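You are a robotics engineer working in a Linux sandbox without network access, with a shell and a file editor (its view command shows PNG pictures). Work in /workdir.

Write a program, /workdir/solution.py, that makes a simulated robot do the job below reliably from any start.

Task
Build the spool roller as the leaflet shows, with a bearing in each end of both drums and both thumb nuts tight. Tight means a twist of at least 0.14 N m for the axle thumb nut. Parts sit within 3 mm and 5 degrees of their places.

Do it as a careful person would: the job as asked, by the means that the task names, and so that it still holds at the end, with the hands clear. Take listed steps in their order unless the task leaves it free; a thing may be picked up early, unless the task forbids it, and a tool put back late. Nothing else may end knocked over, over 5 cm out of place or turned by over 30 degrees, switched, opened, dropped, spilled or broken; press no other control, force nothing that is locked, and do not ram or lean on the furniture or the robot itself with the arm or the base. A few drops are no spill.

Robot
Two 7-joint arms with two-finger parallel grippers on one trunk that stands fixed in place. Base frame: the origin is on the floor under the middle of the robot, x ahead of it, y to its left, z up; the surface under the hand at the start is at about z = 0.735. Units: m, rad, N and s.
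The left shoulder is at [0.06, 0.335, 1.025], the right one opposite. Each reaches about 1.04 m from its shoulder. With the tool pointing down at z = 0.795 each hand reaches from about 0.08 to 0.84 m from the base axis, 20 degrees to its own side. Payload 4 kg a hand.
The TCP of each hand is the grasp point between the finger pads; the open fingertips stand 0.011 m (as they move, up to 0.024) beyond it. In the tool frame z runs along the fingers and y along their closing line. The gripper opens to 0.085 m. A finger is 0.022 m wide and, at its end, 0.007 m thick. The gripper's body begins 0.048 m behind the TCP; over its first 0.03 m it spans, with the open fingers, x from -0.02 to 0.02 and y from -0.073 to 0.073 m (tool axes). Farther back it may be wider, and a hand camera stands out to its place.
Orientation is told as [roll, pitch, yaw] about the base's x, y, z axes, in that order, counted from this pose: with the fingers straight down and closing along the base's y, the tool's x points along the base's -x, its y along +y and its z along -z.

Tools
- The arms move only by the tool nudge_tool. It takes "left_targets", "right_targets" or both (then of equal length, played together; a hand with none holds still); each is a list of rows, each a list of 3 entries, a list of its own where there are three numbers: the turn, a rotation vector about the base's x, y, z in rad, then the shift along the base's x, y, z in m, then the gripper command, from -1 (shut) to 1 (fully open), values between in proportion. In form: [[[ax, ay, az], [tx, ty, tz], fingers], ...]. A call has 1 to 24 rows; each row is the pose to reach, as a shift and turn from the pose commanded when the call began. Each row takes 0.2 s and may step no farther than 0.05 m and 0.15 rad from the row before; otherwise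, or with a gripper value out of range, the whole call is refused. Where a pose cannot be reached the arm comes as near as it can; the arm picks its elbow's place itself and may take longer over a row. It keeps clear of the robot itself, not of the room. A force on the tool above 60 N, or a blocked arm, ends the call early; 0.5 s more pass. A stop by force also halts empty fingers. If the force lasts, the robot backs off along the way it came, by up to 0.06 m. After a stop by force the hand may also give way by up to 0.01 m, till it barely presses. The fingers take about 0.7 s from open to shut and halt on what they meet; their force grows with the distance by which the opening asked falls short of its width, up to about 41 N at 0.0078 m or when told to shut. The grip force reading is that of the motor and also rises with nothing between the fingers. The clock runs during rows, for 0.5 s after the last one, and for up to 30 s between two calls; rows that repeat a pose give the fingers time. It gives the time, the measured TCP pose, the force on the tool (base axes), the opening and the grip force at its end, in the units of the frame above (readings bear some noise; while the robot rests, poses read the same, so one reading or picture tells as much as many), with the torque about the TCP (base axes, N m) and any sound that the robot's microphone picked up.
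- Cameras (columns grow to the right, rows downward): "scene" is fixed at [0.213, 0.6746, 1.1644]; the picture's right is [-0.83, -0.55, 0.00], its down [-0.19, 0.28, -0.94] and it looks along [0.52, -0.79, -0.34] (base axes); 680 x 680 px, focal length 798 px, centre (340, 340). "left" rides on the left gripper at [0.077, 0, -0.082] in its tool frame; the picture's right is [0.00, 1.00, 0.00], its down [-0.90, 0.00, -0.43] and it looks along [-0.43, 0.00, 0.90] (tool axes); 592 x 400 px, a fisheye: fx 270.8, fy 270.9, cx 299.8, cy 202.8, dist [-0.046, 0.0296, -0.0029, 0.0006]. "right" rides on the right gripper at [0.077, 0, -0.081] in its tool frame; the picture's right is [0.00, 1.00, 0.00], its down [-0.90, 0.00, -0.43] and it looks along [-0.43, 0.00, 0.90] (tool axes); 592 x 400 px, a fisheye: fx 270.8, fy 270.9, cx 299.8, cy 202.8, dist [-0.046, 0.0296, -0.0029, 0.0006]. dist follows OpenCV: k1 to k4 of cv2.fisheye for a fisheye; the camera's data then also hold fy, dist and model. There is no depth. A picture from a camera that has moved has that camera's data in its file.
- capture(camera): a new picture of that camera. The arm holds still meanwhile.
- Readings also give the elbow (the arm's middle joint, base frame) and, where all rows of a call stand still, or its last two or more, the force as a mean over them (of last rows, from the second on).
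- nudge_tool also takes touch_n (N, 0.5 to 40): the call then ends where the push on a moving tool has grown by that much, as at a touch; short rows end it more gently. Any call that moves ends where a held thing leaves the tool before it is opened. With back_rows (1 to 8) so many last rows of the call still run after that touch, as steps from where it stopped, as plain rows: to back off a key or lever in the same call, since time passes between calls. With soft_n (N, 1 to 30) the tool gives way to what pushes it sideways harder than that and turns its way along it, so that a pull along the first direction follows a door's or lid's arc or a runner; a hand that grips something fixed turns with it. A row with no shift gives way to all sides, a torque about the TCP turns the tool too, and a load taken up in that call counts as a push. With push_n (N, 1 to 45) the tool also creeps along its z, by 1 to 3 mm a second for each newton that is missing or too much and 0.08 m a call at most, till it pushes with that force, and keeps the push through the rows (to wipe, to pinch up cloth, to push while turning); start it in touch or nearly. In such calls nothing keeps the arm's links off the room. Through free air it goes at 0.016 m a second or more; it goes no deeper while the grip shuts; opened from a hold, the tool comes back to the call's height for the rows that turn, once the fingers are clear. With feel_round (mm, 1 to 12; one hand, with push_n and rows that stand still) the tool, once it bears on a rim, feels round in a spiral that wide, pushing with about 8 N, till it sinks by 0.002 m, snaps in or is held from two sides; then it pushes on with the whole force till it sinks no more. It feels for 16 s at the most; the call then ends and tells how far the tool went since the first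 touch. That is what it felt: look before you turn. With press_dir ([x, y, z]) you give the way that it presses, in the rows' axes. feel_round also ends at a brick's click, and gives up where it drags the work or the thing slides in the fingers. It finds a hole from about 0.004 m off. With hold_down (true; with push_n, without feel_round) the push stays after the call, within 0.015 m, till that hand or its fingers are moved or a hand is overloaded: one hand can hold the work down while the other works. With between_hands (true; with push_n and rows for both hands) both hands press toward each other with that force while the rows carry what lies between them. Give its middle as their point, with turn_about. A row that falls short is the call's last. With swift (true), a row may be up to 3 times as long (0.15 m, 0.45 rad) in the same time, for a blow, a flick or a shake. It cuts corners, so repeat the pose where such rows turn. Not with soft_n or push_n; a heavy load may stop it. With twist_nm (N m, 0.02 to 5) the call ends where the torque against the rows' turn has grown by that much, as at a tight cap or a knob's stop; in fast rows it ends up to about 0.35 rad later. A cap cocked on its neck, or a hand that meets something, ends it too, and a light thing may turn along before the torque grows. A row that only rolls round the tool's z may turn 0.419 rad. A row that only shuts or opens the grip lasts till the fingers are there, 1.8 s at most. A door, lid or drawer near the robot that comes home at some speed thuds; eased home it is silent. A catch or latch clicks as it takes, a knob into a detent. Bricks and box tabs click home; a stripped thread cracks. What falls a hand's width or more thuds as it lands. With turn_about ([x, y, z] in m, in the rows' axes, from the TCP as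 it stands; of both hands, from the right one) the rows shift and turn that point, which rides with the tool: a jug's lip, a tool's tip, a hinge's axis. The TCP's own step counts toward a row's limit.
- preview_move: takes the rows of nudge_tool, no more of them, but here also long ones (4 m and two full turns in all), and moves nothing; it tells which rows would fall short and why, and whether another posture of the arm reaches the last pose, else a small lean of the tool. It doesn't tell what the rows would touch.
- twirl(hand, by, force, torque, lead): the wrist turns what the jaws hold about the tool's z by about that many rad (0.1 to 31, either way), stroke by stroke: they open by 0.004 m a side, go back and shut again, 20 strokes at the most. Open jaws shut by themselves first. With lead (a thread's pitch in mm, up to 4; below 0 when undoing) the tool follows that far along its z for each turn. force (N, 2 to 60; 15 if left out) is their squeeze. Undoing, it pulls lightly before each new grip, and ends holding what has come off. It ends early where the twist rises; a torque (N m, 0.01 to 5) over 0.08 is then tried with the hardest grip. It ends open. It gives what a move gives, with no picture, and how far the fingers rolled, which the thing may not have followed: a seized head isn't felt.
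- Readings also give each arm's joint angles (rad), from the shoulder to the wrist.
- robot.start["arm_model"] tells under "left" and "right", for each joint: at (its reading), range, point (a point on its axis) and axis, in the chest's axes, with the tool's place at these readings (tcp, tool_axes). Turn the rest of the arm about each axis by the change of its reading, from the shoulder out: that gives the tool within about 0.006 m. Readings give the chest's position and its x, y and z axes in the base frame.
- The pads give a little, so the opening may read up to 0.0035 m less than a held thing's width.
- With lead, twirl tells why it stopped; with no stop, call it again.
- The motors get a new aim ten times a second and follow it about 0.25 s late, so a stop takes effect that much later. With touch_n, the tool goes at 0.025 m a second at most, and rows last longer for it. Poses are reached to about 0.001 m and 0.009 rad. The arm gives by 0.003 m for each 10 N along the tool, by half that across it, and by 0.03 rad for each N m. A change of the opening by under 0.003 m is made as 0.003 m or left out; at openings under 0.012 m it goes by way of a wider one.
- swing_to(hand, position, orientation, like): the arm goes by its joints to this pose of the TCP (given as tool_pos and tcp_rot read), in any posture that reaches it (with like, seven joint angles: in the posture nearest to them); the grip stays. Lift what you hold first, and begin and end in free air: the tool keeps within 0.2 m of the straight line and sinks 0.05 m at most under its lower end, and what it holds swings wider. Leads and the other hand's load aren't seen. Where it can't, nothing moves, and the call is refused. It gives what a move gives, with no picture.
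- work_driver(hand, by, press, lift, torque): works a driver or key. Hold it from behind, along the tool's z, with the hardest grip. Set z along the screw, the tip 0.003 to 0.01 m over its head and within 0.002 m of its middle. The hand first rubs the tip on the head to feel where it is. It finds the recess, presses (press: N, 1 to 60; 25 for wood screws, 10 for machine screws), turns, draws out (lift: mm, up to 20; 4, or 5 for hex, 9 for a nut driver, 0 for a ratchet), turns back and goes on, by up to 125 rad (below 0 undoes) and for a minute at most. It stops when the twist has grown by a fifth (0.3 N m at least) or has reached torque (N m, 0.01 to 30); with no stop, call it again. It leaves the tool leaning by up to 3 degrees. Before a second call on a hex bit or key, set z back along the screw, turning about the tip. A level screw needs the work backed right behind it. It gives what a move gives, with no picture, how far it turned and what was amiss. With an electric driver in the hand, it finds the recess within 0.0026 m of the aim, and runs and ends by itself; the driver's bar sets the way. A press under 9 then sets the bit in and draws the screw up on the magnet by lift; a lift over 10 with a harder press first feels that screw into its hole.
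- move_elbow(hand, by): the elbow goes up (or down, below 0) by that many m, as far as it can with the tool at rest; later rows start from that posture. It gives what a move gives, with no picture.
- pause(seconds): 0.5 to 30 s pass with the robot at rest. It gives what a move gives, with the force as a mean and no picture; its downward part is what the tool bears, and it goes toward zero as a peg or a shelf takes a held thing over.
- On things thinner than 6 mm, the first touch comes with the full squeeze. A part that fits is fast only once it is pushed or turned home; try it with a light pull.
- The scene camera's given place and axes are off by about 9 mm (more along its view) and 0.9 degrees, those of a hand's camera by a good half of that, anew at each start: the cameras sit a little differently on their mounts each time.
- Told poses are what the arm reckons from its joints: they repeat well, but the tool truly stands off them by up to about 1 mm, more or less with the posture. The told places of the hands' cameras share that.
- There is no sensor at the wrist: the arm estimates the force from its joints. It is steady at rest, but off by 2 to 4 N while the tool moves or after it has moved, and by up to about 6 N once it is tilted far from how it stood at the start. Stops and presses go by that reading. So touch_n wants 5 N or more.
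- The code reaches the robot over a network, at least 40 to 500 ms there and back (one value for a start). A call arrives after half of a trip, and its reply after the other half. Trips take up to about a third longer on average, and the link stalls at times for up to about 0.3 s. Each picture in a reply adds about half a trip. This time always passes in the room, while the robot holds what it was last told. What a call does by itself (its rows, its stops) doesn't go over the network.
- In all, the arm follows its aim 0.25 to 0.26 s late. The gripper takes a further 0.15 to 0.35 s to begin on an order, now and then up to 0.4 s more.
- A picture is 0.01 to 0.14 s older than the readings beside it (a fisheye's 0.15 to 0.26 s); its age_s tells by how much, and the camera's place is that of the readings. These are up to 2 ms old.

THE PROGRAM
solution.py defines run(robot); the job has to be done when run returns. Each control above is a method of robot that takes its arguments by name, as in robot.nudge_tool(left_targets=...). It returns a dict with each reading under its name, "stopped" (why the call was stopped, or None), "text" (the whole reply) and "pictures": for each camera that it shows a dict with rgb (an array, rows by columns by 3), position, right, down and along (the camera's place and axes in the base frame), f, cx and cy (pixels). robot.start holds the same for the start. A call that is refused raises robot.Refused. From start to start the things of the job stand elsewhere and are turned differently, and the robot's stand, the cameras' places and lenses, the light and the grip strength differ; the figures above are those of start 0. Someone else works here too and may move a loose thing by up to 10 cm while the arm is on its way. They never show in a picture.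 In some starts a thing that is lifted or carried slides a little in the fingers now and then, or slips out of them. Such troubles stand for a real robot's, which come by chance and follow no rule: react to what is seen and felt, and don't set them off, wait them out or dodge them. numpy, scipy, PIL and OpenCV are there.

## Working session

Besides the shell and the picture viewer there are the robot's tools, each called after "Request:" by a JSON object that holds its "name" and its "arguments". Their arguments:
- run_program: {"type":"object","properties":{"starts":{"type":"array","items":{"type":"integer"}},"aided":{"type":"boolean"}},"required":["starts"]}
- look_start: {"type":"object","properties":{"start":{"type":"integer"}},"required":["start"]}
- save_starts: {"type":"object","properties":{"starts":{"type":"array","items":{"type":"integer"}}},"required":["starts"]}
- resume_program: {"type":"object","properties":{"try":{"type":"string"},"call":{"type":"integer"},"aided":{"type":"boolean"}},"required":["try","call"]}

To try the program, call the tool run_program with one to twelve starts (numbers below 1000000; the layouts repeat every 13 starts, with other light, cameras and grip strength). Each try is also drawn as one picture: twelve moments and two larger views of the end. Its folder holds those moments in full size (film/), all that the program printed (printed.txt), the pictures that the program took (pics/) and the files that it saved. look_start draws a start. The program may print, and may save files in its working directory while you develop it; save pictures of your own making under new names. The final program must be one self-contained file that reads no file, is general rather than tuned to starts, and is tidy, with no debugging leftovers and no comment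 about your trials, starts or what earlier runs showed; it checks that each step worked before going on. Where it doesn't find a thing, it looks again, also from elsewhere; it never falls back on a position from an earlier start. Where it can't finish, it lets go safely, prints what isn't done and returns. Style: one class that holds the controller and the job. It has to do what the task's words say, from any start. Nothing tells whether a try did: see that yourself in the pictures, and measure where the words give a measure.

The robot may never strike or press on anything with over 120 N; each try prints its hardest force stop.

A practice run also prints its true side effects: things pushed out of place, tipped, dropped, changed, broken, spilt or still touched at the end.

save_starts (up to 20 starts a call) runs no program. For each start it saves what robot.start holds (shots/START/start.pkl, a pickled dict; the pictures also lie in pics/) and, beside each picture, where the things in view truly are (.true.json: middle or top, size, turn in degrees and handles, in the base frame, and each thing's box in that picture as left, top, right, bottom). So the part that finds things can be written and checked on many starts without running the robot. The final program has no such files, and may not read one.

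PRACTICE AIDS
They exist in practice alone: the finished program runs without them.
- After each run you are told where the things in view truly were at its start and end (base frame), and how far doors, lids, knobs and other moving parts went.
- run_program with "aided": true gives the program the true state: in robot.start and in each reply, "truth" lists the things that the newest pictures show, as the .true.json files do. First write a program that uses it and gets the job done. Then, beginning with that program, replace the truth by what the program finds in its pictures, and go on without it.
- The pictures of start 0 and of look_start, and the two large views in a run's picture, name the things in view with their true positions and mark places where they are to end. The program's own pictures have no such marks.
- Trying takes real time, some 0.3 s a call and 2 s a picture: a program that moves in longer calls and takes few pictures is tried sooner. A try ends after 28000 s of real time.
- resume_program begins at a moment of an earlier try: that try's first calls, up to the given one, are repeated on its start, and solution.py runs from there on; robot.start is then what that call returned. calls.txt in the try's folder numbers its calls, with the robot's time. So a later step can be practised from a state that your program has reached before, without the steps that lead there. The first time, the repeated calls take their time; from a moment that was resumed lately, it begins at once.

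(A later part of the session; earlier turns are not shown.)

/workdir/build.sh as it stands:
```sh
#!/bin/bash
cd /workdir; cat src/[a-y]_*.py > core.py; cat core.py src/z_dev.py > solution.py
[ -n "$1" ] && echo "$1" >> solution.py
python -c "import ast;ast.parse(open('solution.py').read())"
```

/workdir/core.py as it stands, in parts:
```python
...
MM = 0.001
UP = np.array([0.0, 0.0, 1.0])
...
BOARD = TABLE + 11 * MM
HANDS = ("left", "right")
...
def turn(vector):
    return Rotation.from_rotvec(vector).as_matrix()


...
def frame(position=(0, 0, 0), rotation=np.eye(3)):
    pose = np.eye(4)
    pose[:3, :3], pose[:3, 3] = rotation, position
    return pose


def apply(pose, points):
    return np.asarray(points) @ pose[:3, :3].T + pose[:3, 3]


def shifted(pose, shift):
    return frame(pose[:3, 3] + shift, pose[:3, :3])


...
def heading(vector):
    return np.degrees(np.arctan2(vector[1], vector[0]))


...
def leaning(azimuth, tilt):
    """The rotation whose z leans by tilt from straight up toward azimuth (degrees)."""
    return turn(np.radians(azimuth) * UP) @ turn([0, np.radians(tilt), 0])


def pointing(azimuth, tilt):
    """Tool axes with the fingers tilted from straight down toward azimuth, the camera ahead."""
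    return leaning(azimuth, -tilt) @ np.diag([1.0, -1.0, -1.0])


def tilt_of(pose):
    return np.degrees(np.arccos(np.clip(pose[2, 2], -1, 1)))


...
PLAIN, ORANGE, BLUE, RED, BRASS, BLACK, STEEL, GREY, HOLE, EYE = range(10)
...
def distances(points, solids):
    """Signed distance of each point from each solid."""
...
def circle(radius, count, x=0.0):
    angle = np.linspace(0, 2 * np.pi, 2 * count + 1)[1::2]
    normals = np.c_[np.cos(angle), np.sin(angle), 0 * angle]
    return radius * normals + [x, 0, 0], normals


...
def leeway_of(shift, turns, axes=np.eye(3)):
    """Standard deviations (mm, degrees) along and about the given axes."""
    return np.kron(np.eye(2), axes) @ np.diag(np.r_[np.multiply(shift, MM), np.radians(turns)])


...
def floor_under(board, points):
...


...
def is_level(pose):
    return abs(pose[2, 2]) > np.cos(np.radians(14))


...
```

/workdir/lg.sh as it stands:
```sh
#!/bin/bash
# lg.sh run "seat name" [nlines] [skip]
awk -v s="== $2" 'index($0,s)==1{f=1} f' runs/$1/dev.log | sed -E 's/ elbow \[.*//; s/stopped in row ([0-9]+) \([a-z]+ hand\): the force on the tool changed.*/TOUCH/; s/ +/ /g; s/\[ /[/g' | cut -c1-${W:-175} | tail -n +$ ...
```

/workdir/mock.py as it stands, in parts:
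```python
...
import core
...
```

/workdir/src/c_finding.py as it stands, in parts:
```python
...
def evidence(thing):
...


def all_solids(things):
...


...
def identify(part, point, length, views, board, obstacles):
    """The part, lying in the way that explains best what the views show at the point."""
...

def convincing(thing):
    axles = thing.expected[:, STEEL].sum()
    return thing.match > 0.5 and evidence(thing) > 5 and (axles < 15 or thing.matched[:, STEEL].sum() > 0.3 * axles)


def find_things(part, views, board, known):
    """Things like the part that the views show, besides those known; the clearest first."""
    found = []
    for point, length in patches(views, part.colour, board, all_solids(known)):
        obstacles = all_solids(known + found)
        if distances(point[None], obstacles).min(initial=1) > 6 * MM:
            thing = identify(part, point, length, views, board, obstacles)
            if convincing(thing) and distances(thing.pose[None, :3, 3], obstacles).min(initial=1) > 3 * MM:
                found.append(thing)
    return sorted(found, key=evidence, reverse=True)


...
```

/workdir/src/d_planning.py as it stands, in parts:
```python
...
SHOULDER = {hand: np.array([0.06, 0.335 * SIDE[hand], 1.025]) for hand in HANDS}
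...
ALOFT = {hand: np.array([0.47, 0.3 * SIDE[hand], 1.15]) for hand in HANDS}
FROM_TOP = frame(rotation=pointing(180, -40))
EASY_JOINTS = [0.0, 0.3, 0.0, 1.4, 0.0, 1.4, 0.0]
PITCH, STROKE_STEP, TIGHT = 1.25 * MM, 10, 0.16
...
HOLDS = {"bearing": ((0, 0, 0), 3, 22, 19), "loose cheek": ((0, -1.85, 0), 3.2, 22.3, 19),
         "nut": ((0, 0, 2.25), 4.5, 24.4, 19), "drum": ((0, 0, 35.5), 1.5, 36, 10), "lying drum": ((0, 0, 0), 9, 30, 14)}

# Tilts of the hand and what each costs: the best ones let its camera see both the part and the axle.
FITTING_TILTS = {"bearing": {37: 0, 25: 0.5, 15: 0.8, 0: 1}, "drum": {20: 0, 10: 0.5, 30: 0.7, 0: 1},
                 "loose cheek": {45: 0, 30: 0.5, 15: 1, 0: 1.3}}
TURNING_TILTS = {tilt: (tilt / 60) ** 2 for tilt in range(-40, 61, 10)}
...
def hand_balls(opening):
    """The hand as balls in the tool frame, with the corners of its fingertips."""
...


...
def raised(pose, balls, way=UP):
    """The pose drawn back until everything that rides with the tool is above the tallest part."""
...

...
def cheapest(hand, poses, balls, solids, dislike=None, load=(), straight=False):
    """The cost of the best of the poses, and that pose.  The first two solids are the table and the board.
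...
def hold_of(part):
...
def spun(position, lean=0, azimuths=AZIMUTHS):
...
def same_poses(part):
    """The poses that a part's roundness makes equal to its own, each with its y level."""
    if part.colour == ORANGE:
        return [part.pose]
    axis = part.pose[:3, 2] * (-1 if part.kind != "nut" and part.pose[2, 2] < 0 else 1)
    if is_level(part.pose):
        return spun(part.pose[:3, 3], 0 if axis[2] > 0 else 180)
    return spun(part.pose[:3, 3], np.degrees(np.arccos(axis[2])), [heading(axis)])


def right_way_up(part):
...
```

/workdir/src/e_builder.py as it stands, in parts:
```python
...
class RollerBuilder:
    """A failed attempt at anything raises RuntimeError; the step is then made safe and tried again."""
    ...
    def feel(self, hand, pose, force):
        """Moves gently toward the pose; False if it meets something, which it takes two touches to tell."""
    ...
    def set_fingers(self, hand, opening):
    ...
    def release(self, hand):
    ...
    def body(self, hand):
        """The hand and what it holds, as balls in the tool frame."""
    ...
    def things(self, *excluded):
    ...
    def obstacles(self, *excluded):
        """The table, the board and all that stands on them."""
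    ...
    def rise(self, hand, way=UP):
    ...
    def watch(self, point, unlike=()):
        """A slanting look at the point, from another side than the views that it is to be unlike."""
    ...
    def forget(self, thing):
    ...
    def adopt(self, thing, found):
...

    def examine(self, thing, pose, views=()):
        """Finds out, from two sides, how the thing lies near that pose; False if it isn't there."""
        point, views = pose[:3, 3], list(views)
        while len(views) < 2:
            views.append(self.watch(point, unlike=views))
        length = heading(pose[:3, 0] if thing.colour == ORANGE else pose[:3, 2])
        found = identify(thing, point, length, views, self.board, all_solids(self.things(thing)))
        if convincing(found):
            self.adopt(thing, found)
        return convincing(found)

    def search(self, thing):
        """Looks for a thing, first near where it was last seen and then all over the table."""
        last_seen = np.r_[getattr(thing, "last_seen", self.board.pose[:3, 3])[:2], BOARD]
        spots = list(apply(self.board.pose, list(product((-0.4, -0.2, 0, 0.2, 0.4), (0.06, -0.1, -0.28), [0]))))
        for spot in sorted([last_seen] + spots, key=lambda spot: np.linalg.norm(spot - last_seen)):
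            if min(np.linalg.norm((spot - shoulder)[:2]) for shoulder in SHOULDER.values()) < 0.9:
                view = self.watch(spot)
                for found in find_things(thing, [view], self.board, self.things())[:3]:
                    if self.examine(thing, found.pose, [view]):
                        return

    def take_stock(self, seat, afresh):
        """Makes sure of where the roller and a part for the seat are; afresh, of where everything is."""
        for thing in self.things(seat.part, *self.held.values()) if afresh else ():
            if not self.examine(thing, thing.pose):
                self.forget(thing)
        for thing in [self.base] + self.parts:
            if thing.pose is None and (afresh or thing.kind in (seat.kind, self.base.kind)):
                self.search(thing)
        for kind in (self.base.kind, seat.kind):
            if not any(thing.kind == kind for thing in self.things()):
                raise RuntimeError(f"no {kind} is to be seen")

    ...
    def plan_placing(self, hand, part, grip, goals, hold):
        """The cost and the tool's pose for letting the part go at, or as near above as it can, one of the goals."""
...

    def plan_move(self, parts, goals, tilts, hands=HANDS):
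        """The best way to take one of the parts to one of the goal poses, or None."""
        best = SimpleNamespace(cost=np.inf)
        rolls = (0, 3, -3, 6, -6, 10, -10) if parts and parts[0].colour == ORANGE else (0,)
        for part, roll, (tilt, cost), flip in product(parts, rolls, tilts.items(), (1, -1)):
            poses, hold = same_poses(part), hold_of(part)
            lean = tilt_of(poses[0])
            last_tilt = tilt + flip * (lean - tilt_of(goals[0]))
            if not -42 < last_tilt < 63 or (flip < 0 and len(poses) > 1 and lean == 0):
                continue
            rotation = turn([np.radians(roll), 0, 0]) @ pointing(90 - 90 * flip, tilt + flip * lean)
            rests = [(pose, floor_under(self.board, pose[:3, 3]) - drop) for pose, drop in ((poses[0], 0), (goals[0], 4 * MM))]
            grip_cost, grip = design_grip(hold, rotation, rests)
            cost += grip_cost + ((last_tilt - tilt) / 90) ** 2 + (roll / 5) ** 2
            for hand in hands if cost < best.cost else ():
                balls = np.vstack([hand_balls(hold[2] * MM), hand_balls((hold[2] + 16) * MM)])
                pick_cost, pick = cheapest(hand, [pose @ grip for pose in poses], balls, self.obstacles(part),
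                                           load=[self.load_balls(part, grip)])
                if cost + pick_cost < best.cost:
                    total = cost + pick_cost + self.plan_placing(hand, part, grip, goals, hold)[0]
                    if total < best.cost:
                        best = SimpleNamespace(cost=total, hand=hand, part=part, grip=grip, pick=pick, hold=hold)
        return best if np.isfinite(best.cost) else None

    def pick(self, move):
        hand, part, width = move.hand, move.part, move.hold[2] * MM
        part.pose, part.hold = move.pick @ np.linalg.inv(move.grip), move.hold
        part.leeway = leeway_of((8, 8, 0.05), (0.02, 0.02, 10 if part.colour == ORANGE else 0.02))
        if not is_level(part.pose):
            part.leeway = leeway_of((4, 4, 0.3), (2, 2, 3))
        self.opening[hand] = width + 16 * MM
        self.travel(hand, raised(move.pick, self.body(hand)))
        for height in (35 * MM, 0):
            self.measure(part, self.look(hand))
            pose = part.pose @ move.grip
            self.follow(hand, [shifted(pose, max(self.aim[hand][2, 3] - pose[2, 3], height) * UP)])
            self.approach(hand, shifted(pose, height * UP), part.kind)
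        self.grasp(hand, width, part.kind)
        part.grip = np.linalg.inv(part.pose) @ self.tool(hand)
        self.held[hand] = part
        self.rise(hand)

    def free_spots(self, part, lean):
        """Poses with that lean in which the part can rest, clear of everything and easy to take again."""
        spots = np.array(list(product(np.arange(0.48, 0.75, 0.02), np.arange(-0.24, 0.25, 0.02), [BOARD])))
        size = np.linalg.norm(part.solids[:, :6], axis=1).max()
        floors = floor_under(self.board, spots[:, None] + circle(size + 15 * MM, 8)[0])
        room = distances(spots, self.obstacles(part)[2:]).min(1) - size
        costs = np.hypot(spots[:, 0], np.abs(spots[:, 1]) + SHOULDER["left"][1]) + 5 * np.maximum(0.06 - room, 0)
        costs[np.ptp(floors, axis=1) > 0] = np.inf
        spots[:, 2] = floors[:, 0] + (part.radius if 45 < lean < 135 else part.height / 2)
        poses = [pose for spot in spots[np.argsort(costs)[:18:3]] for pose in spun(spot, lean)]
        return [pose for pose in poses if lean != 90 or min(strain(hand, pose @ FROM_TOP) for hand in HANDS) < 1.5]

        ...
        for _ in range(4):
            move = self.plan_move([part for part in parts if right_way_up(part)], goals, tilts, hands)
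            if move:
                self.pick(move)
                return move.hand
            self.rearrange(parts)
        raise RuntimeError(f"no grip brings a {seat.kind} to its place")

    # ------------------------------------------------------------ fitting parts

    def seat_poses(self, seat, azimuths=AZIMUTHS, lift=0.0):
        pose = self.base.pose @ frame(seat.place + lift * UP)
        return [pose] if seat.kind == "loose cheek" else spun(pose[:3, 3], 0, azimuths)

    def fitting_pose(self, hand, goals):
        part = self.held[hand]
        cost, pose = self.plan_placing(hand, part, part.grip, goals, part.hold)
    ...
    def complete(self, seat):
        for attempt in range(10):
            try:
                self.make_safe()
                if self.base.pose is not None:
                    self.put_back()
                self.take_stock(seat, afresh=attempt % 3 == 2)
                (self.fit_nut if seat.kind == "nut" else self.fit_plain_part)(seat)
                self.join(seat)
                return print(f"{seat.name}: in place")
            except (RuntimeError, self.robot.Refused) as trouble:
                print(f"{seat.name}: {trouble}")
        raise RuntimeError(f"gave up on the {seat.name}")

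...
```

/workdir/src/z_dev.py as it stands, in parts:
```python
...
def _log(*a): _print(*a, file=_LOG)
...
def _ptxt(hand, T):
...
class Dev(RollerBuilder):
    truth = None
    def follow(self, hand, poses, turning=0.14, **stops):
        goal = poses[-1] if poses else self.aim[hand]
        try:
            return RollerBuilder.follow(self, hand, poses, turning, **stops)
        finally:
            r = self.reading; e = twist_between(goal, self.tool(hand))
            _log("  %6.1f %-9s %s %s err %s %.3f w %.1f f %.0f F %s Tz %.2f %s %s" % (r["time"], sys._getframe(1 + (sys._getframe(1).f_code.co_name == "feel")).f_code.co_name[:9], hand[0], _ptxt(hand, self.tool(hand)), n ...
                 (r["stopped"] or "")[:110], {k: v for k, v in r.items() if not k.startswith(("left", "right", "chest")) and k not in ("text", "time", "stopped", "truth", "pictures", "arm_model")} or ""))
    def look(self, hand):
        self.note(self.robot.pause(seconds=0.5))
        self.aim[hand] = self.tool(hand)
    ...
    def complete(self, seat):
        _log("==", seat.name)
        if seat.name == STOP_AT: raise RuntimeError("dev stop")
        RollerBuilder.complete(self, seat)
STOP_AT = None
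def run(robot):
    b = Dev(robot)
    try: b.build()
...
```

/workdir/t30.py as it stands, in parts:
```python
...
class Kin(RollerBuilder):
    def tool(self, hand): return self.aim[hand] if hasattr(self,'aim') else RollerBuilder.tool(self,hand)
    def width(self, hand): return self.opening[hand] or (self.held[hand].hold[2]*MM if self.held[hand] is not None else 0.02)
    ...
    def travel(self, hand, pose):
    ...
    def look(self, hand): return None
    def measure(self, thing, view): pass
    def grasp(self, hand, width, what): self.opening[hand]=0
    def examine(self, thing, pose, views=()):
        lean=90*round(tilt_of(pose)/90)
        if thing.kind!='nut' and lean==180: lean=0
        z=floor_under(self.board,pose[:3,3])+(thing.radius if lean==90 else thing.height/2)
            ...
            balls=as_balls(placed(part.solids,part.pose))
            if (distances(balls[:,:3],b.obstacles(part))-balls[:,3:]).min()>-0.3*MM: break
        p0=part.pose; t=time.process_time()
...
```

```bash
cd /workdir && python - <<'EOF'
p='src/e_builder.py'; s=open(p).read()
def rep(a,b):
    global s
    assert s.count(a)==1,(a,s.count(a))
    s=s.replace(a,b)
rep('''    def grasp(self, hand, width, what):
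        self.set_fingers(hand, 0)
        if not width - 7.5 * MM < self.width(hand) < width + 2.5 * MM:
''','''    def grasp(self, hand, width, what, slack=7.5 * MM):
        self.set_fingers(hand, 0)
        if not width - slack < self.width(hand) < width + 2.5 * MM:
''')
rep('''    def plan_move(self, parts, goals, tilts, hands=HANDS):
        """The best way to take one of the parts to one of the goal poses, or None."""
''','''    def plan_move(self, parts, goals, tilts, hands=HANDS, rough_hold=None):
        """The best way to take one of the parts to one of the goal poses, or None.

        A rough hold takes a small part as a lump, whichever way it lies.
        """
''')
rep('''            poses, hold = same_poses(part), hold_of(part)
''','''            poses, hold = (spun(part.pose[:3, 3]), rough_hold) if rough_hold else (same_poses(part), hold_of(part))
''')
rep('''        if not is_level(part.pose):
            part.leeway = leeway_of((4, 4, 0.3), (2, 2, 3))
''','''        if not is_level(part.pose):
            part.leeway = leeway_of((4, 4, 0.3), (2, 2, 3))
        rough = move.hold in ROUGH_HOLDS
''')
rep('''            self.measure(part, self.look(hand))
            pose = part.pose @ move.grip
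''','''            if not rough:
                self.measure(part, self.look(hand))
            pose = part.pose @ move.grip
''')
rep('''        self.grasp(hand, width, part.kind)
''','''        self.grasp(hand, width, part.kind, (21 if rough else 7.5) * MM)
''')
a=s.index('    def free_spots('); b=s.index('    # ------------------------------------------------------------ fitting parts')
s=s[:a]+'''    def free_spots(self, part, lean, hands=HANDS):
        """Poses with that lean in which the part can rest in the open, and be taken again by one of the hands."""
        def easy(pose):
            return min(cheapest(hand, [pose @ FROM_TOP], hand_balls(0.04), solids)[0] for hand in HANDS) < 2

        spots = np.array(list(product(np.arange(0.46, 0.75, 0.02), np.arange(-0.3, 0.31, 0.02), [BOARD])))
        size, solids = np.linalg.norm(part.solids[:, :6], axis=1).max(), self.obstacles(part)
        floors = floor_under(self.board, spots[:, None] + circle(size + 15 * MM, 8)[0])
        room = distances(spots, solids[2:]).min(1) - size
        reaches = {hand: np.linalg.norm((spots - SHOULDER[hand])[:, :2], axis=1) for hand in HANDS}
        costs = np.maximum(*reaches.values()) + 5 * np.maximum(0.06 - room, 0)
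        costs[(np.ptp(floors, axis=1) > 0) | (np.min([reaches[hand] for hand in hands], 0) > 0.68)] = np.inf
        spots[:, 2] = floors[:, 0] + (part.radius if lean == 90 else part.height / 2)
        poses = [pose for spot in spots[np.argsort(costs)[:24:3]] for pose in spun(spot, lean)]
        return list(filter(easy, poses)) or poses if lean == 90 else poses

    def set_down(self, hand, goals):
        part = self.held[hand]
        cost, pose = self.plan_placing(hand, part, part.grip, goals, part.hold)
        if pose is None:
            raise RuntimeError(f"there is no place to put the {part.kind} down")
        self.travel(hand, raised(pose, self.body(hand)))
        self.feel(hand, shifted(pose, -1 * MM * UP), 6)
        if self.tool(hand)[2, 3] > pose[2, 3] + 15 * MM:
            raise RuntimeError(f"the {part.kind} met something as it was put down")
        self.release(hand)
        self.rise(hand)
        if not self.examine(part, part.pose):
            self.forget(part)
            raise RuntimeError(f"the {part.kind} didn't stay where it was put")

    def put_back(self):
        for hand, part in self.held.items():
            if part is not None:
                self.set_down(hand, self.free_spots(part, 90 * round(tilt_of(part.pose) / 90)))

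    def rearrange(self, parts, hands):
        """Sets a part down where the hands take it more easily, as far the right way up as one grip can turn it."""
        kind = parts[0].kind
        ways = [(lean, None) for lean in {"nut": (0, 90, 180), "loose cheek": (0,)}.get(kind, (0, 180, 90))]
        for lean, rough_hold in ways + [(0, hold) for hold in ROUGH_HOLDS if kind in ("bearing", "nut")]:
            choices = [(self.plan_move([part], goals, TURNING_TILTS, HANDS, rough_hold), goals)
                       for part in parts for goals in [self.free_spots(part, lean, hands)]]
            move, goals = min(choices, key=lambda choice: choice[0].cost if choice[0] else np.inf)
            if move:
                self.pick(move)
                return self.set_down(move.hand, goals)
        raise RuntimeError(f"no hand can take the {kind}")

    def fetch(self, seat, goals, tilts, hands=HANDS):
        """Takes a part for the seat in a grip that can bring it to a goal; gives the hand."""
        for hand in hands:
            if self.held[hand] is not None:
                return hand
        self.put_back()
        parts = [part for part in self.things() if part.kind == seat.kind]
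        for _ in range(5):
            move = self.plan_move([part for part in parts if right_way_up(part)], goals, tilts, hands)
            if move:
                self.pick(move)
                return move.hand
            self.rearrange(parts, hands)
        raise RuntimeError(f"no grip brings a {seat.kind} to its place")

'''+s[b:]
open(p,'w').write(s)
p='src/d_planning.py'; s=open(p).read()
rep('''FROM_TOP = frame(rotation=pointing(180, -40))
''','''FROM_TOP = frame(rotation=pointing(180, -40)) @ frame((0, 0, -30 * MM))
''')
rep('''
# Tilts of the hand''','''ROUGH_HOLDS = [((offset, 0, 0), 2, 26, 17) for offset in (0, 6, -6)]

# Tilts of the hand''')
open(p,'w').write(s)
p='src/z_dev.py'; s=open(p).read()
rep('''    def plan_move(self, parts, goals, tilts, hands=HANDS):
        t = time.process_time(); m = RollerBuilder.plan_move(self, parts, goals, tilts, hands)
        _log("    plan %.1fs" % (time.process_time() - t), m and''','''    def plan_move(self, parts, goals, tilts, hands=HANDS, rough_hold=None):
        t = time.process_time(); m = RollerBuilder.plan_move(self, parts, goals, tilts, hands, rough_hold)
        _log("    plan %.1fs to lean %.0f%s" % (time.process_time() - t, tilt_of(goals[0]), " ROUGH" * bool(rough_hold)), m and''')
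open(p,'w').write(s)
p='t30.py'; s=open(p).read()
rep("def grasp(self, hand, width, what):","def grasp(self, hand, width, what, slack=0):")
open(p,'w').write(s)
EOF
./build.sh; (python t30.py "upper bearing 2" 25 > v/o1.txt 2>&1; python t30.py "drum 2" 15 >> v/o1.txt 2>&1; python t30.py "loose cheek" 15 >> v/o1.txt 2>&1 ) & python t30.py "thumb nut 2" 25 > v/o2.txt 2>&1; wait; cat v/o1.txt v/o2.txt | sed 's/np.int64//'
```

```text
Still running in the background as job /tmp/bash_jobs.1000/4afc65532f3f (pid 4555).
```

```bash
cd /workdir && cat v/o1.txt v/o2.txt | sed 's/np.int64//'; top -bn1 | head -12
```

```text
18 [ 0.705 -0.03   0.757] az 223 lean 50 [] no hand can take the bearing room 8 5.3s
((0), 'ok', 0) 28
((0), 'ok', 1) 1
((25), 'ok', 1) 15
((50), 'no hand can take the bearing', 0) 1
((50), 'ok', 1) 15
((90), 'ok', 1) 15
18 [0.555 0.132 0.764] az 233 lean 90 [] no hand can take the drum room 7 1.5s
18 [0.658 0.348 0.753] az 353 lean 90 [] no hand can take the drum room 108 1.2s
17 [0.816 0.209 0.764] az 96 lean 90 [] no hand can take the drum room 65 1.1s
24 [0.488 0.288 0.753] az 206 lean 90 [] no hand can take the drum room 137 1.0s
((0), 'ok', 0) 25
((90), 'no hand can take the drum', 0) 4
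((90), 'ok', 1) 15
((90), 'ok', 2) 1
18 [ 0.705 -0.03   0.76 ] az 223 lean 110 [] no hand can take the nut room 7 5.7s
18 [0.704 0.039 0.76 ] az 283 lean 61 [] no hand can take the nut room 16 6.4s
24 [ 0.773 -0.043  0.76 ] az 293 lean 110 ['180(3mm)', '90(1mm)', '0(2mm)'] ok room 12 3.3s
((0), 'ok', 0) 4
((0), 'ok', 1) 16
((61), 'no hand can take the nut', 0) 1
((61), 'ok', 1) 12
((61), 'ok', 2) 2
((90), 'ok', 1) 8
((90), 'ok', 2) 2
((110), 'no hand can take the nut', 0) 1
((110), 'ok', 1) 3
((110), 'ok', 2) 14
((110), 'ok', 3) 1
((180), 'ok', 2) 11
top - 09:29:53 up  4:28,  0 users,  load average: 1.29, 1.09, 0.72
Tasks: 83 total, 2 running, 81 sleep, 0 d-sleep, 0 stopped, 0 zombie
%Cpu(s): 46.5 us,  4.7 sy,  0.0 ni, 46.5 id,  0.0 wa,  0.0 hi,  0.0 si,  2.3 st 
MiB Mem :   3984.7 total,   3456.0 free,    427.1 used,    329.1 buff/cache     
MiB Swap:      0.0 total,      0.0 free,      0.0 used.   3557.6 avail Mem 

  PID USER      PR  NI    VIRT    RES    SHR S  %CPU  %MEM     TIME+ COMMAND
 4574 agent     20   0  524692 137380  45300 R 103.3   3.4   7:25.78 python3.13
    1 root      10 -10   66188  13808   9988 S   4.9   0.3   1:15.55 process_a+
    2 root      20   0       0      0      0 S   0.0   0.0   0:00.00 kthreadd
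    3 root      20   0       0      0      0 S   0.0   0.0   0:00.00 pool_work+
    4 root       0 -20       0      0      0 I   0.0   0.0   0:00.00 kworker/R+
```

```bash
cd /workdir && kill -- -$(cat /tmp/bash_jobs.1000/4afc65532f3f/pid); python - <<'EOF'
def rep(a,b):
    global s
    assert s.count(a)==1,(a,s.count(a))
    s=s.replace(a,b)
p='src/d_planning.py'; s=open(p).read()
rep('"lying drum": ((0, 0, 0), 9, 30, 14)','"lying drum": ((0, 0, 0), 9, 30, 18.5)')
rep('''    return spun(part.pose[:3, 3], np.degrees(np.arccos(axis[2])), [heading(axis)])
''','''    rotation = leaning(heading(axis), np.degrees(np.arccos(axis[2])))
    return [frame(part.pose[:3, 3], rotation @ turn(np.radians(roll) * UP)) for roll in (0, 7, -7, 14, -14)]
''')
rep('''its own, each with its y level."""''','''its own, each with its y about level."""''')
open(p,'w').write(s)
p='t30.py'; s=open(p).read()
rep(".min()>-0.3*MM: break",".min()>-(1.5 if seat.kind=='loose cheek' else 0.3)*MM: break")
open(p,'w').write(s)
EOF
./build.sh; (timeout 250 python t30.py "drum 2" 15 > v/o1.txt 2>&1 ) & timeout 250 python t30.py "loose cheek" 15 > v/o2.txt 2>&1; wait; cat v/o1.txt v/o2.txt | sed 's/np.int64//'
```

```text
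17 [ 0.841 -0.362  0.764] az 137 lean 90 [] the right hand finds no clear way room 88 1.6s
((0), 'ok', 0) 25
((90), 'ok', 1) 17
((90), 'ok', 2) 2
((90), 'the right hand finds no clear way', 0) 1
18 [0.555 0.132 0.75 ] az 233 lean 0 [] no hand can take the loose cheek room 12 1.3s
18 [0.85  0.337 0.738] az 345 lean 0 [] no hand can take the loose cheek room 52 0.7s
18 [0.834 0.006 0.75 ] az 84 lean 0 [] no hand can take the loose cheek room 1 0.7s
18 [0.826 0.299 0.75 ] az 96 lean 0 [] no hand can take the loose cheek room 9 0.7s
17 [ 0.61  -0.014  0.75 ] az 199 lean 0 [] no hand can take the loose cheek room 2 1.3s
17 [ 0.893 -0.192  0.738] az 66 lean 0 [] no hand can take the loose cheek room 22 0.7s
17 [0.879 0.21  0.738] az 269 lean 0 [] no hand can take the loose cheek room 103 0.7s
17 [ 0.886 -0.012  0.738] az 115 lean 0 [] no hand can take the loose cheek room 82 0.7s
17 [ 0.845 -0.089  0.75 ] az 329 lean 0 [] no hand can take the loose cheek room 31 0.8s
24 [ 0.593 -0.248  0.75 ] az 141 lean 0 [] no hand can take the loose cheek room 3 1.1s
((0), 'no hand can take the loose cheek', 0) 10
((0), 'ok', 0) 33
((0), 'ok', 1) 2
```

```bash
cd /workdir && python - <<'EOF'
def rep(a,b):
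    global s
    assert s.count(a)==1,(a,s.count(a))
    s=s.replace(a,b)
p='src/z_dev.py'; s=open(p).read()
rep('''        goal = poses[-1] if poses else self.aim[hand]
''','''        goal = poses[-1] if poses else self.aim[hand]
        if self.drop_due and self.held[hand] is not None and sys._getframe(1).f_code.co_name == "go":
            self.drop_due = False; share = self.rng.choice([0, self.rng.uniform(), self.rng.uniform(), 1])
            part = poses[:int(round(share * len(poses)))]
            if part: RollerBuilder.follow(self, hand, part)
            _log("    INJECTED DROP at", _ptxt(hand, self.aim[hand]), "share %.2f" % share)
            self.robot.nudge_tool(**{hand + "_targets": [[[0, 0, 0], [0, 0, 0], float((self.width(hand) + 0.004) / 0.0425 - 1)]]})
            poses = [self.aim[hand]] * 4
''')
rep('''    truth = None
''','''    truth = None
    drop_due = False
''')
rep('''        if seat.name == STOP_AT:''','''        if not hasattr(self, "rng"): self.rng = np.random.default_rng(SEED + int(self.robot.start["pictures"]["scene"]["rgb"].sum()) % 100000)
        self.drop_due = seat.kind in DROPS
        if seat.name == STOP_AT:''')
rep('''STOP_AT = None
''','''STOP_AT = None
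DROPS, SEED = (), 0
''')
open(p,'w').write(s)
EOF
./build.sh 'DROPS=("bearing","drum","loose cheek","nut")'
```

```text
(no output)
```

Request:
{"name": "run_program", "arguments": {"starts": [20,18,24], "aided": true}}

```text
start 20: the program ran to its end; ended at 1270 s after 593 calls; force stops 0; side effects: none; picture: runs/019_start20/film.png
truly, at the start (base frame, m): drum bearing middle [0.635, 0.155, 0.756], turned -90.0 degrees; roller drum middle [0.785, 0.256, 0.783], turned 131.0 degrees; drum bearing middle [0.655, 0.215, 0.756], turned -90.0 degrees; drum bearing middle [0.635, -0.115, 0.756], turned -90.0 degrees; roller drum middle [0.652, -0.247, 0.783], turned -118.0 degrees; drum bearing middle [0.655, -0.175, 0.756], turned -90.0 degrees; loose cheek middle [0.786, 0.02, 0.758], turned -90.0 degrees; axle thumb nut middle [0.687, 0.134, 0.753], turned -78.0 degrees; axle thumb nut middle [0.541, -0.069, 0.747], turned 100.0 degrees; axle cheek middle [0.666, 0.02, 0.794], turned -90.0 degrees; spool roller kit board middle [0.705, 0.02, 0.746], turned -90.0 degrees
truly, at the end (base frame, m): drum bearing middle [0.67, 0.069, 0.825], turned -164.0 degrees; roller drum middle [0.67, 0.069, 0.791], turned 120.0 degrees; drum bearing middle [0.63, -0.047, 0.749], turned -90.0 degrees; roller drum middle [0.67, -0.031, 0.791], turned 19.0 degrees; loose cheek middle [0.786, 0.02, 0.758], turned -90.0 degrees; axle thumb nut middle [0.687, 0.134, 0.753], turned -78.0 degrees; axle thumb nut middle [0.541, -0.069, 0.747], turned 100.0 degrees
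lower bearing 1: the bearing slipped out of the left hand
lower bearing 1: in place
lower bearing 2: the bearing slipped out of the right hand
lower bearing 2: in place
drum 1: the drum slipped out of the left hand
drum 1: in place
drum 2: the drum slipped out of the right hand
drum 2: the drum slipped out of the right hand
drum 2: in place
upper bearing 1: the bearing slipped out of the left hand
upper bearing 1: the bearing didn't stay where it was put
upper bearing 1: in place
upper bearing 2: no hand can take the bearing
upper bearing 2: no hand can take the bearing
upper bearing 2: no hand can take the bearing
upper bearing 2: no hand can take the bearing
upper bearing 2: no hand can take the bearing
upper bearing 2: no hand can take the bearing
upper bearing 2: no hand can take the bearing
upper bearing 2: no hand can take the bearing
upper bearing 2: no hand can take the bearing
upper bearing 2: no hand can take the bearing
gave up on the upper bearing 2
Not done: upper bearing 2, loose cheek, thumb nut 1, thumb nut 2

start 18: the program ran to its end; ended at 1676 s after 751 calls; force stops 0; side effects: none; picture: runs/019_start18/film.png
truly, at the start (base frame, m): drum bearing middle [0.635, 0.155, 0.756], turned -90.0 degrees; roller drum middle [0.577, 0.248, 0.783], turned -91.0 degrees; drum bearing middle [0.655, 0.215, 0.756], turned -90.0 degrees; drum bearing middle [0.635, -0.115, 0.756], turned -90.0 degrees; roller drum middle [0.773, -0.237, 0.783], turned 52.0 degrees; drum bearing middle [0.655, -0.175, 0.756], turned -90.0 degrees; loose cheek middle [0.786, 0.02, 0.758], turned -90.0 degrees; axle thumb nut middle [0.582, 0.114, 0.753], turned -73.0 degrees; axle thumb nut middle [0.562, -0.103, 0.753], turned -90.0 degrees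; axle cheek middle [0.666, 0.02, 0.794], turned -90.0 degrees; spool roller kit board middle [0.705, 0.02, 0.746], turned -90.0 degrees
truly, at the end (base frame, m): drum bearing middle [0.642, 0.082, 0.754], turned -85.0 degrees; roller drum middle [0.67, 0.069, 0.791], turned -79.0 degrees; drum bearing middle [0.67, 0.07, 0.825], turned -95.0 degrees; roller drum middle [0.67, -0.03, 0.791], turned 42.0 degrees; loose cheek middle [0.786, 0.02, 0.758], turned -90.0 degrees; axle thumb nut middle [0.582, 0.114, 0.753], turned -73.0 degrees; axle thumb nut middle [0.562, -0.103, 0.753], turned -90.0 degrees
lower bearing 1: the bearing slipped out of the left hand
lower bearing 1: in place
lower bearing 2: the bearing slipped out of the right hand
lower bearing 2: in place
drum 1: the drum slipped out of the left hand
drum 1: in place
drum 2: the drum slipped out of the right hand
drum 2: in place
upper bearing 1: the bearing is no longer where it was
upper bearing 1: the bearing slipped out of the left hand
upper bearing 1: the bearing is no longer where it was
upper bearing 1: in place
upper bearing 2: no hand can take the bearing
upper bearing 2: no hand can take the bearing
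upper bearing 2: no hand can take the bearing
upper bearing 2: no hand can take the bearing
upper bearing 2: no hand can take the bearing
upper bearing 2: no hand can take the bearing
upper bearing 2: no hand can take the bearing
upper bearing 2: no hand can take the bearing
upper bearing 2: no hand can take the bearing
upper bearing 2: no hand can take the bearing
gave up on the upper bearing 2
Not done: upper bearing 2, loose cheek, thumb nut 1, thumb nut 2

start 24: the program ran to its end; ended at 1464 s after 820 calls; force stops 0; side effects: none; picture: runs/019_start24/film.png
truly, at the start (base frame, m): drum bearing middle [0.585, 0.105, 0.756], turned -90.0 degrees; roller drum middle [0.712, 0.248, 0.783], turned -8.0 degrees; drum bearing middle [0.605, 0.165, 0.756], turned -90.0 degrees; drum bearing middle [0.585, -0.165, 0.756], turned -90.0 degrees; roller drum middle [0.753, -0.202, 0.783], turned -67.0 degrees; drum bearing middle [0.605, -0.225, 0.756], turned -90.0 degrees; loose cheek middle [0.736, -0.03, 0.758], turned -90.0 degrees; axle thumb nut middle [0.537, 0.017, 0.753], turned -125.0 degrees; axle thumb nut middle [0.673, -0.066, 0.753], turned -27.0 degrees; axle cheek middle [0.616, -0.03, 0.794], turned -90.0 degrees
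truly, at the end (base frame, m): roller drum middle [0.62, 0.022, 0.791], turned 6.0 degrees; roller drum middle [0.615, -0.077, 0.791], turned -58.0 degrees; loose cheek middle [0.614, -0.027, 0.832], turned -93.0 degrees; axle thumb nut middle [0.615, -0.078, 0.844], turned 179.0 degrees; axle thumb nut middle [0.621, 0.022, 0.844], turned 115.0 degrees; axle cheek middle [0.614, -0.028, 0.794], turned -93.0 degrees
lower bearing 1: the bearing slipped out of the left hand
lower bearing 1: in place
lower bearing 2: the bearing slipped out of the right hand
lower bearing 2: in place
drum 1: the drum slipped out of the left hand
drum 1: in place
drum 2: the drum slipped out of the right hand
drum 2: in place
upper bearing 1: the bearing slipped out of the right hand
upper bearing 1: in place
upper bearing 2: the bearing slipped out of the right hand
upper bearing 2: in place
loose cheek: the loose cheek slipped out of the right hand
loose cheek: the loose cheek had stuck on its axle
loose cheek: in place
thumb nut 1: the nut slipped out of the left hand
thumb nut 1: in place
thumb nut 2: the nut slipped out of the left hand
thumb nut 2: in place
The spool roller is built.
```

```bash
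cd /workdir && for s in 20 18; do W=150 ./lg.sh 019_start$s "upper bearing 1" 2000 | grep -E "PRINT|plan|adopt|MISS|INJ|==" | head -32; done
```

```text
== upper bearing 1
 plan 0.2s to lean 0 None
 plan 0.3s to lean 0 None
 plan 0.7s to lean 0 None
 plan 0.1s to lean 180 None
 plan 0.0s to lean 180 None
 plan 1.1s to lean 90 bearing left cost 5.40 [0.6457 0.134 0.7762] az -106 tilt 10 point [0. 0. 19.]
 plan 0.3s to lean 90 None
 INJECTED DROP at [0.645 0.1326 0.8895] az -105 tilt 8 share 0.00
PRINT upper bearing 1: the bearing slipped out of the left hand
 adopt bearing match 0.83 at [0.6349 0.1326 0.7583] lean 89.5 yaw 73.9 TRUE err [-0.1 0.6 1.3] tilt 90 yaw 171.0
 plan 0.3s to lean 0 None
 plan 0.2s to lean 0 None
 plan 0.9s to lean 0 None
 plan 0.3s to lean 180 None
 plan 0.0s to lean 180 None
 plan 1.5s to lean 90 None
 plan 0.3s to lean 90 None
 plan 2.4s to lean 0 ROUGH bearing right cost 4.05 [0.6228 0.1256 0.7759] az 30 tilt 50 point [-4.5 0. 22. ]
 plan 0.6s to lean 0 ROUGH None
PRINT upper bearing 1: the bearing didn't stay where it was put
 adopt axle cheek match 0.91 at [0.6704 0.0199 0.7495] lean 0.0 yaw -90.1 TRUE err [0.4 -0.1 -0. ] tilt 0 yaw -90.0
 adopt loose cheek match 0.86 at [0.7902 0.0197 0.7585] lean 0.0 yaw -90.0 TRUE err [0.2 -0.3 0.5] tilt 0 yaw -90.0
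 adopt bearing match 0.75 at [0.7988 -0.0315 0.7565] lean 0.0 yaw -0.0 TRUE err [128.8 -1.5 0.5] tilt 0 yaw -90.0
 adopt nut match 0.94 at [0.6873 0.1336 0.753 ] lean 0.0 yaw -0.8 TRUE err [0.3 -0.4 0. ] tilt 0 yaw -78.0
 adopt nut match 0.74 at [0.5416 -0.0688 0.7485] lean 92.4 yaw -54.2 TRUE err [0.6 0.2 1.5] tilt 90 yaw 100.0
 adopt bearing match 0.73 at [0.4588 0.1001 0.7452] lean 89.6 yaw 63.7 TRUE err [-1.2 1.1 -0.8] tilt 90 yaw -90.0
 plan 0.2s to lean 0 None
 plan 0.2s to lean 0 bearing left cost 3.14 [0.4742 0.0995 0.7629] az -2 tilt -30 point [-4.5 0. 23. ]
 plan 0.8s to lean 0 None
 adopt bearing match 0.94 at [0.5008 0.0016 0.7385] lean 0.0 yaw 0.0 TRUE err [-0.2 0.6 0.5] tilt 180 yaw -167.0
 plan 1.6s to lean 0 bearing left cost 5.39 [0.5008 0.0016 0.7605] az -30 tilt 0 point [0. 0. 22.]
== upper bearing 1
 plan 1.0s to lean 0 bearing right cost 5.12 [0.6277 -0.1227 0.7731] az 45 tilt 37 point [-1. 0. 20.]
 MISSED bearing match 0.12 at [0.6345 -0.1137 0.7565] lean 0.0 yaw 45.0 moved [-1.1 1. 0. ] [-0. -0. -0.] TRUE err [-8.5 2.3 0.5] tilt 47 yaw -99.0
PRINT upper bearing 1: the bearing is no longer where it was
 adopt bearing match 0.64 at [0.6494 -0.1134 0.7563] lean 84.2 yaw -150.7 TRUE err [6.4 2.6 0.3] tilt 47 yaw -99.0
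 adopt bearing match 0.87 at [0.6522 0.1102 0.7495] lean 0.0 yaw 0.0 TRUE err [0.2 0.2 0.5] tilt 0 yaw -91.0
 plan 1.1s to lean 0 bearing left cost 6.94 [0.6522 0.1102 0.7715] az -75 tilt 0 point [0. 0. 22.]
 INJECTED DROP at [0.6399 0.0821 0.8857] az -75 tilt 0 share 0.72
PRINT upper bearing 1: the bearing slipped out of the left hand
 adopt axle cheek match 0.89 at [0.6704 0.0219 0.7495] lean 0.0 yaw -89.4 TRUE err [0.4 1.9 -0. ] tilt 0 yaw -90.0
 adopt loose cheek match 0.88 at [0.7904 0.0202 0.7585] lean 0.0 yaw -89.7 TRUE err [0.4 0.2 0.5] tilt 0 yaw -90.0
 adopt bearing match 0.76 at [0.649 -0.1138 0.7565] lean 82.5 yaw -149.6 TRUE err [6. 2.2 0.5] tilt 47 yaw -99.0
 adopt nut match 0.95 at [0.5823 0.1142 0.753 ] lean 0.0 yaw -1.9 TRUE err [0.3 0.2 0. ] tilt 0 yaw -73.0
 adopt nut match 0.92 at [0.5618 -0.1033 0.753 ] lean 0.0 yaw -3.6 TRUE err [-0.2 -0.3 0. ] tilt 0 yaw -90.0
 plan 0.0s to lean 0 None
 plan 0.3s to lean 0 None
 plan 0.0s to lean 180 None
 plan 0.8s to lean 90 bearing right cost 5.56 [0.6507 -0.1181 0.775 ] az 20 tilt -0 point [0. -0. 19.]
 MISSED bearing match 0.21 at [0.6491 -0.1182 0.7565] lean 82.6 yaw 139.1 moved [0.1 -4.4 0. ] [0. -0.1 -0.4] TRUE err [6.1 -2.2 0.5] tilt 47 yaw -99.
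PRINT upper bearing 1: the bearing is no longer where it was
 adopt bearing match 0.66 at [0.643 -0.1159 0.757 ] lean 44.0 yaw -1.1 TRUE err [0. 0.1 1. ] tilt 47 yaw -99.0
 adopt bearing match 0.71 at [0.7984 0.073 0.7565] lean 0.0 yaw -0.0 TRUE err [128.4 3. 0.5] tilt 0 yaw -86.0
 plan 0.3s to lean 0 None
 plan 0.2s to lean 0 None
 plan 0.7s to lean 0 None
 plan 0.0s to lean 180 None
 plan 0.0s to lean 180 None
 plan 0.7s to lean 90 None
 plan 0.2s to lean 90 None
 plan 2.0s to lean 0 ROUGH bearing right cost 5.06 [0.6463 -0.1151 0.7762] az 15 tilt -10 point [-0. 0. 19.5]
 plan 0.7s to lean 0 ROUGH None
 adopt bearing match 0.94 at [0.4745 -0.0612 0.7385] lean 0.0 yaw 0.0 TRUE err [0.5 -0.2 0.5] tilt 0 yaw -92.0
```

```bash
cd /workdir && python - <<'EOF'
def rep(a,b):
    global s
    assert s.count(a)==1,(a,s.count(a))
    s=s.replace(a,b)
p='src/c_finding.py'; s=open(p).read()
rep('''def convincing(thing):
    axles = thing.expected[:, STEEL].sum()
    return thing.match > 0.5 and evidence(thing) > 5 and (axles < 15 or thing.matched[:, STEEL].sum() > 0.3 * axles)
''','''def convincing(thing, obstacles):
    """The views show enough of the thing, its axles too if it has any, and it isn't inside another."""
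    axles = thing.expected[:, STEEL].sum()
    return (thing.match > 0.5 and evidence(thing) > 5 and (axles < 15 or thing.matched[:, STEEL].sum() > 0.3 * axles)
            and distances(thing.pose[None, :3, 3], obstacles).min(initial=1) > 2 * MM)
''')
rep('''            if convincing(thing) and distances(thing.pose[None, :3, 3], obstacles).min(initial=1) > 3 * MM:
''','''            if convincing(thing, obstacles):
''')
open(p,'w').write(s)
p='src/e_builder.py'; s=open(p).read()
a=s.index('    def examine('); b=s.index('    def take_stock(')
s=s[:a]+'''    def examine(self, thing, pose, views=()):
        """Finds out how the thing lies near that pose, once two views show it; False if it isn't there."""
        point, views, others = pose[:3, 3], list(views), all_solids(self.things(thing))
        length = heading(pose[:3, 0] if thing.colour == ORANGE else pose[:3, 2])
        for count in (2, 3, 4):
            while len(views) < count:
                views.append(self.watch(point, unlike=views))
            found = identify(thing, point, length, views, self.board, others)
            if not convincing(found, others):
                return False
            if (found.matched.sum(1) > 8).sum() > 1:
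                break
        self.adopt(thing, found)
        return True

    def search(self, thing):
        """Looks for a thing, first from three sides where it was last seen and then all over the table."""
        last_seen, views = np.r_[getattr(thing, "last_seen", self.board.pose[:3, 3])[:2], BOARD], []
        spots = list(apply(self.board.pose, list(product((-0.4, -0.2, 0, 0.2, 0.4), (0.06, -0.1, -0.28), [0]))))
        for spot in sorted([last_seen] * 3 + spots, key=lambda spot: np.linalg.norm(spot - last_seen)):
            if min(np.linalg.norm((spot - shoulder)[:2]) for shoulder in SHOULDER.values()) < 0.9:
                views.append(self.watch(spot, unlike=views[-2:]))
                for found in find_things(thing, views[-1:], self.board, self.things())[:3]:
                    if self.examine(thing, found.pose, views[-1:]):
                        return

'''+s[b:]
rep("for attempt in range(10):","for attempt in range(12):")
open(p,'w').write(s)
EOF
./build.sh 'DROPS=("bearing","drum","loose cheek","nut")'
```

```text
(no output)
```

Request:
{"name": "run_program", "arguments": {"starts": [20,18,17], "aided": true}}

```text
start 20: the program ran to its end; ended at 1126 s after 550 calls; force stops 0; side effects: none; picture: runs/020_start20/film.png
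truly, at the start (base frame, m): drum bearing middle [0.635, 0.155, 0.756], turned -90.0 degrees; roller drum middle [0.785, 0.256, 0.783], turned 131.0 degrees; drum bearing middle [0.655, 0.215, 0.756], turned -90.0 degrees; drum bearing middle [0.635, -0.115, 0.756], turned -90.0 degrees; roller drum middle [0.652, -0.247, 0.783], turned -118.0 degrees; drum bearing middle [0.655, -0.175, 0.756], turned -90.0 degrees; loose cheek middle [0.786, 0.02, 0.758], turned -90.0 degrees; axle thumb nut middle [0.687, 0.134, 0.753], turned -78.0 degrees; axle thumb nut middle [0.541, -0.069, 0.747], turned 100.0 degrees; axle cheek middle [0.666, 0.02, 0.794], turned -90.0 degrees; spool roller kit board middle [0.705, 0.02, 0.746], turned -90.0 degrees
truly, at the end (base frame, m): drum bearing middle [0.669, -0.031, 0.825], turned -91.0 degrees; roller drum middle [0.669, -0.031, 0.791], turned -130.0 degrees; roller drum middle [0.671, 0.069, 0.791], turned -92.0 degrees; drum bearing middle [0.671, 0.069, 0.825], turned 116.0 degrees; loose cheek middle [0.727, 0.027, 0.749], turned -90.0 degrees; axle thumb nut middle [0.687, 0.134, 0.753], turned -78.0 degrees; axle thumb nut middle [0.541, -0.069, 0.747], turned 100.0 degrees
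lower bearing 1: the bearing slipped out of the left hand
lower bearing 1: in place
lower bearing 2: the bearing slipped out of the right hand
lower bearing 2: in place
drum 1: the drum slipped out of the left hand
drum 1: the drum slipped out of the left hand
drum 1: in place
drum 2: the drum slipped out of the left hand
drum 2: in place
upper bearing 1: the bearing slipped out of the left hand
upper bearing 1: in place
upper bearing 2: the bearing slipped out of the left hand
upper bearing 2: in place
loose cheek: the loose cheek slipped out of the left hand
loose cheek: no hand can take the loose cheek
loose cheek: no hand can take the loose cheek
loose cheek: no hand can take the loose cheek
loose cheek: no hand can take the loose cheek
loose cheek: no hand can take the loose cheek
loose cheek: no hand can take the loose cheek
loose cheek: no hand can take the loose cheek
loose cheek: no hand can take the loose cheek
loose cheek: no hand can take the loose cheek
loose cheek: no hand can take the loose cheek
loose cheek: no hand can take the loose cheek
gave up on the loose cheek
Not done: loose cheek, thumb nut 1, thumb nut 2

start 18: the program ran to its end; ended at 1818 s after 837 calls; force stops 0; side effects: none; picture: runs/020_start18/film.png
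truly, at the start (base frame, m): drum bearing middle [0.635, 0.155, 0.756], turned -90.0 degrees; roller drum middle [0.577, 0.248, 0.783], turned -91.0 degrees; drum bearing middle [0.655, 0.215, 0.756], turned -90.0 degrees; drum bearing middle [0.635, -0.115, 0.756], turned -90.0 degrees; roller drum middle [0.773, -0.237, 0.783], turned 52.0 degrees; drum bearing middle [0.655, -0.175, 0.756], turned -90.0 degrees; loose cheek middle [0.786, 0.02, 0.758], turned -90.0 degrees; axle thumb nut middle [0.582, 0.114, 0.753], turned -73.0 degrees; axle thumb nut middle [0.562, -0.103, 0.753], turned -90.0 degrees; axle cheek middle [0.666, 0.02, 0.794], turned -90.0 degrees; spool roller kit board middle [0.705, 0.02, 0.746], turned -90.0 degrees
truly, at the end (base frame, m): roller drum middle [0.669, 0.068, 0.791], turned -84.0 degrees; roller drum middle [0.667, -0.031, 0.791], turned 42.0 degrees; loose cheek middle [0.664, 0.019, 0.832], turned -91.0 degrees; axle thumb nut middle [0.667, -0.031, 0.844], turned 67.0 degrees; axle thumb nut middle [0.67, 0.069, 0.844], turned 60.0 degrees
lower bearing 1: the bearing slipped out of the left hand
lower bearing 1: in place
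lower bearing 2: the bearing slipped out of the right hand
lower bearing 2: in place
drum 1: the drum slipped out of the left hand
drum 1: in place
drum 2: the drum slipped out of the right hand
drum 2: in place
upper bearing 1: the bearing slipped out of the left hand
upper bearing 1: in place
upper bearing 2: the bearing slipped out of the right hand
upper bearing 2: the right hand didn't get hold of the bearing
upper bearing 2: in place
loose cheek: the loose cheek slipped out of the left hand
loose cheek: in place
thumb nut 1: the nut slipped out of the left hand
thumb nut 1: in place
thumb nut 2: the nut slipped out of the left hand
thumb nut 2: in place
The spool roller is built.

start 17: the program ran to its end; ended at 2983 s after 1560 calls; force stops 0; side effects: roller nut1 on the floor; picture: runs/020_start17/film.png
truly, at the start (base frame, m): drum bearing middle [0.765, -0.205, 0.756], turned 90.0 degrees; roller drum middle [0.59, -0.293, 0.783], turned -139.0 degrees; drum bearing middle [0.745, -0.265, 0.756], turned 90.0 degrees; drum bearing middle [0.765, 0.065, 0.756], turned 90.0 degrees; roller drum middle [0.62, 0.125, 0.783], turned -31.0 degrees; drum bearing middle [0.745, 0.125, 0.756], turned 90.0 degrees; loose cheek middle [0.614, -0.07, 0.758], turned 90.0 degrees; axle thumb nut middle [0.842, -0.205, 0.753], turned -102.0 degrees; axle thumb nut middle [0.69, 0.052, 0.753], turned 90.0 degrees; leaflet middle [0.44, -0.07, 0.868], turned 90.0 degrees; spool roller kit board middle [0.695, -0.07, 0.746], turned 90.0 degrees; axle cheek middle [0.734, -0.07, 0.794], turned 90.0 degrees
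truly, at the end (base frame, m): roller drum middle [0.729, -0.02, 0.791], turned 149.0 degrees; roller drum middle [0.728, -0.12, 0.791], turned -45.0 degrees; loose cheek middle [0.733, -0.07, 0.832], turned -91.0 degrees; axle thumb nut middle [0.728, -0.12, 0.844], turned 48.0 degrees; leaflet middle [0.446, -0.064, 0.868], turned 91.0 degrees; axle cheek middle [0.733, -0.071, 0.794], turned 89.0 degrees; spool roller kit board middle [0.695, -0.07, 0.746], turned 90.0 degrees
lower bearing 1: the bearing slipped out of the right hand
lower bearing 1: in place
lower bearing 2: the bearing slipped out of the right hand
lower bearing 2: the bearing slipped out of the right hand
lower bearing 2: in place
drum 1: the drum slipped out of the right hand
drum 1: in place
drum 2: the drum met something as it was put down
drum 2: the drum met something as it was put down
drum 2: the drum met something as it was put down
drum 2: the drum met something as it was put down
drum 2: the drum met something as it was put down
drum 2: the drum met something as it was put down
drum 2: the drum met something as it was put down
drum 2: the drum met something as it was put down
drum 2: the drum met something as it was put down
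drum 2: the drum met something as it was put down
drum 2: the drum slipped out of the left hand
drum 2: in place
upper bearing 1: the bearing slipped out of the left hand
upper bearing 1: in place
upper bearing 2: the bearing slipped out of the left hand
upper bearing 2: in place
loose cheek: the loose cheek slipped out of the right hand
loose cheek: in place
thumb nut 1: the nut slipped out of the left hand
thumb nut 1: the nut slipped out of the right hand
thumb nut 1: in place
thumb nut 2: the nut slipped out of the left hand
thumb nut 2: the nut slipped out of the left hand
thumb nut 2: the right hand was stopped on its way
thumb nut 2: the right hand was stopped on its way
thumb nut 2: the right hand was stopped on its way
thumb nut 2: the right hand was stopped on its way
thumb nut 2: the right hand was stopped on its way
thumb nut 2: a nut is no longer where it was
thumb nut 2: the nut is no longer where it was
thumb nut 2: a nut is no longer where it was
thumb nut 2: no nut is to be seen
thumb nut 2: no nut is to be seen
gave up on the thumb nut 2
Not done: thumb nut 2
```

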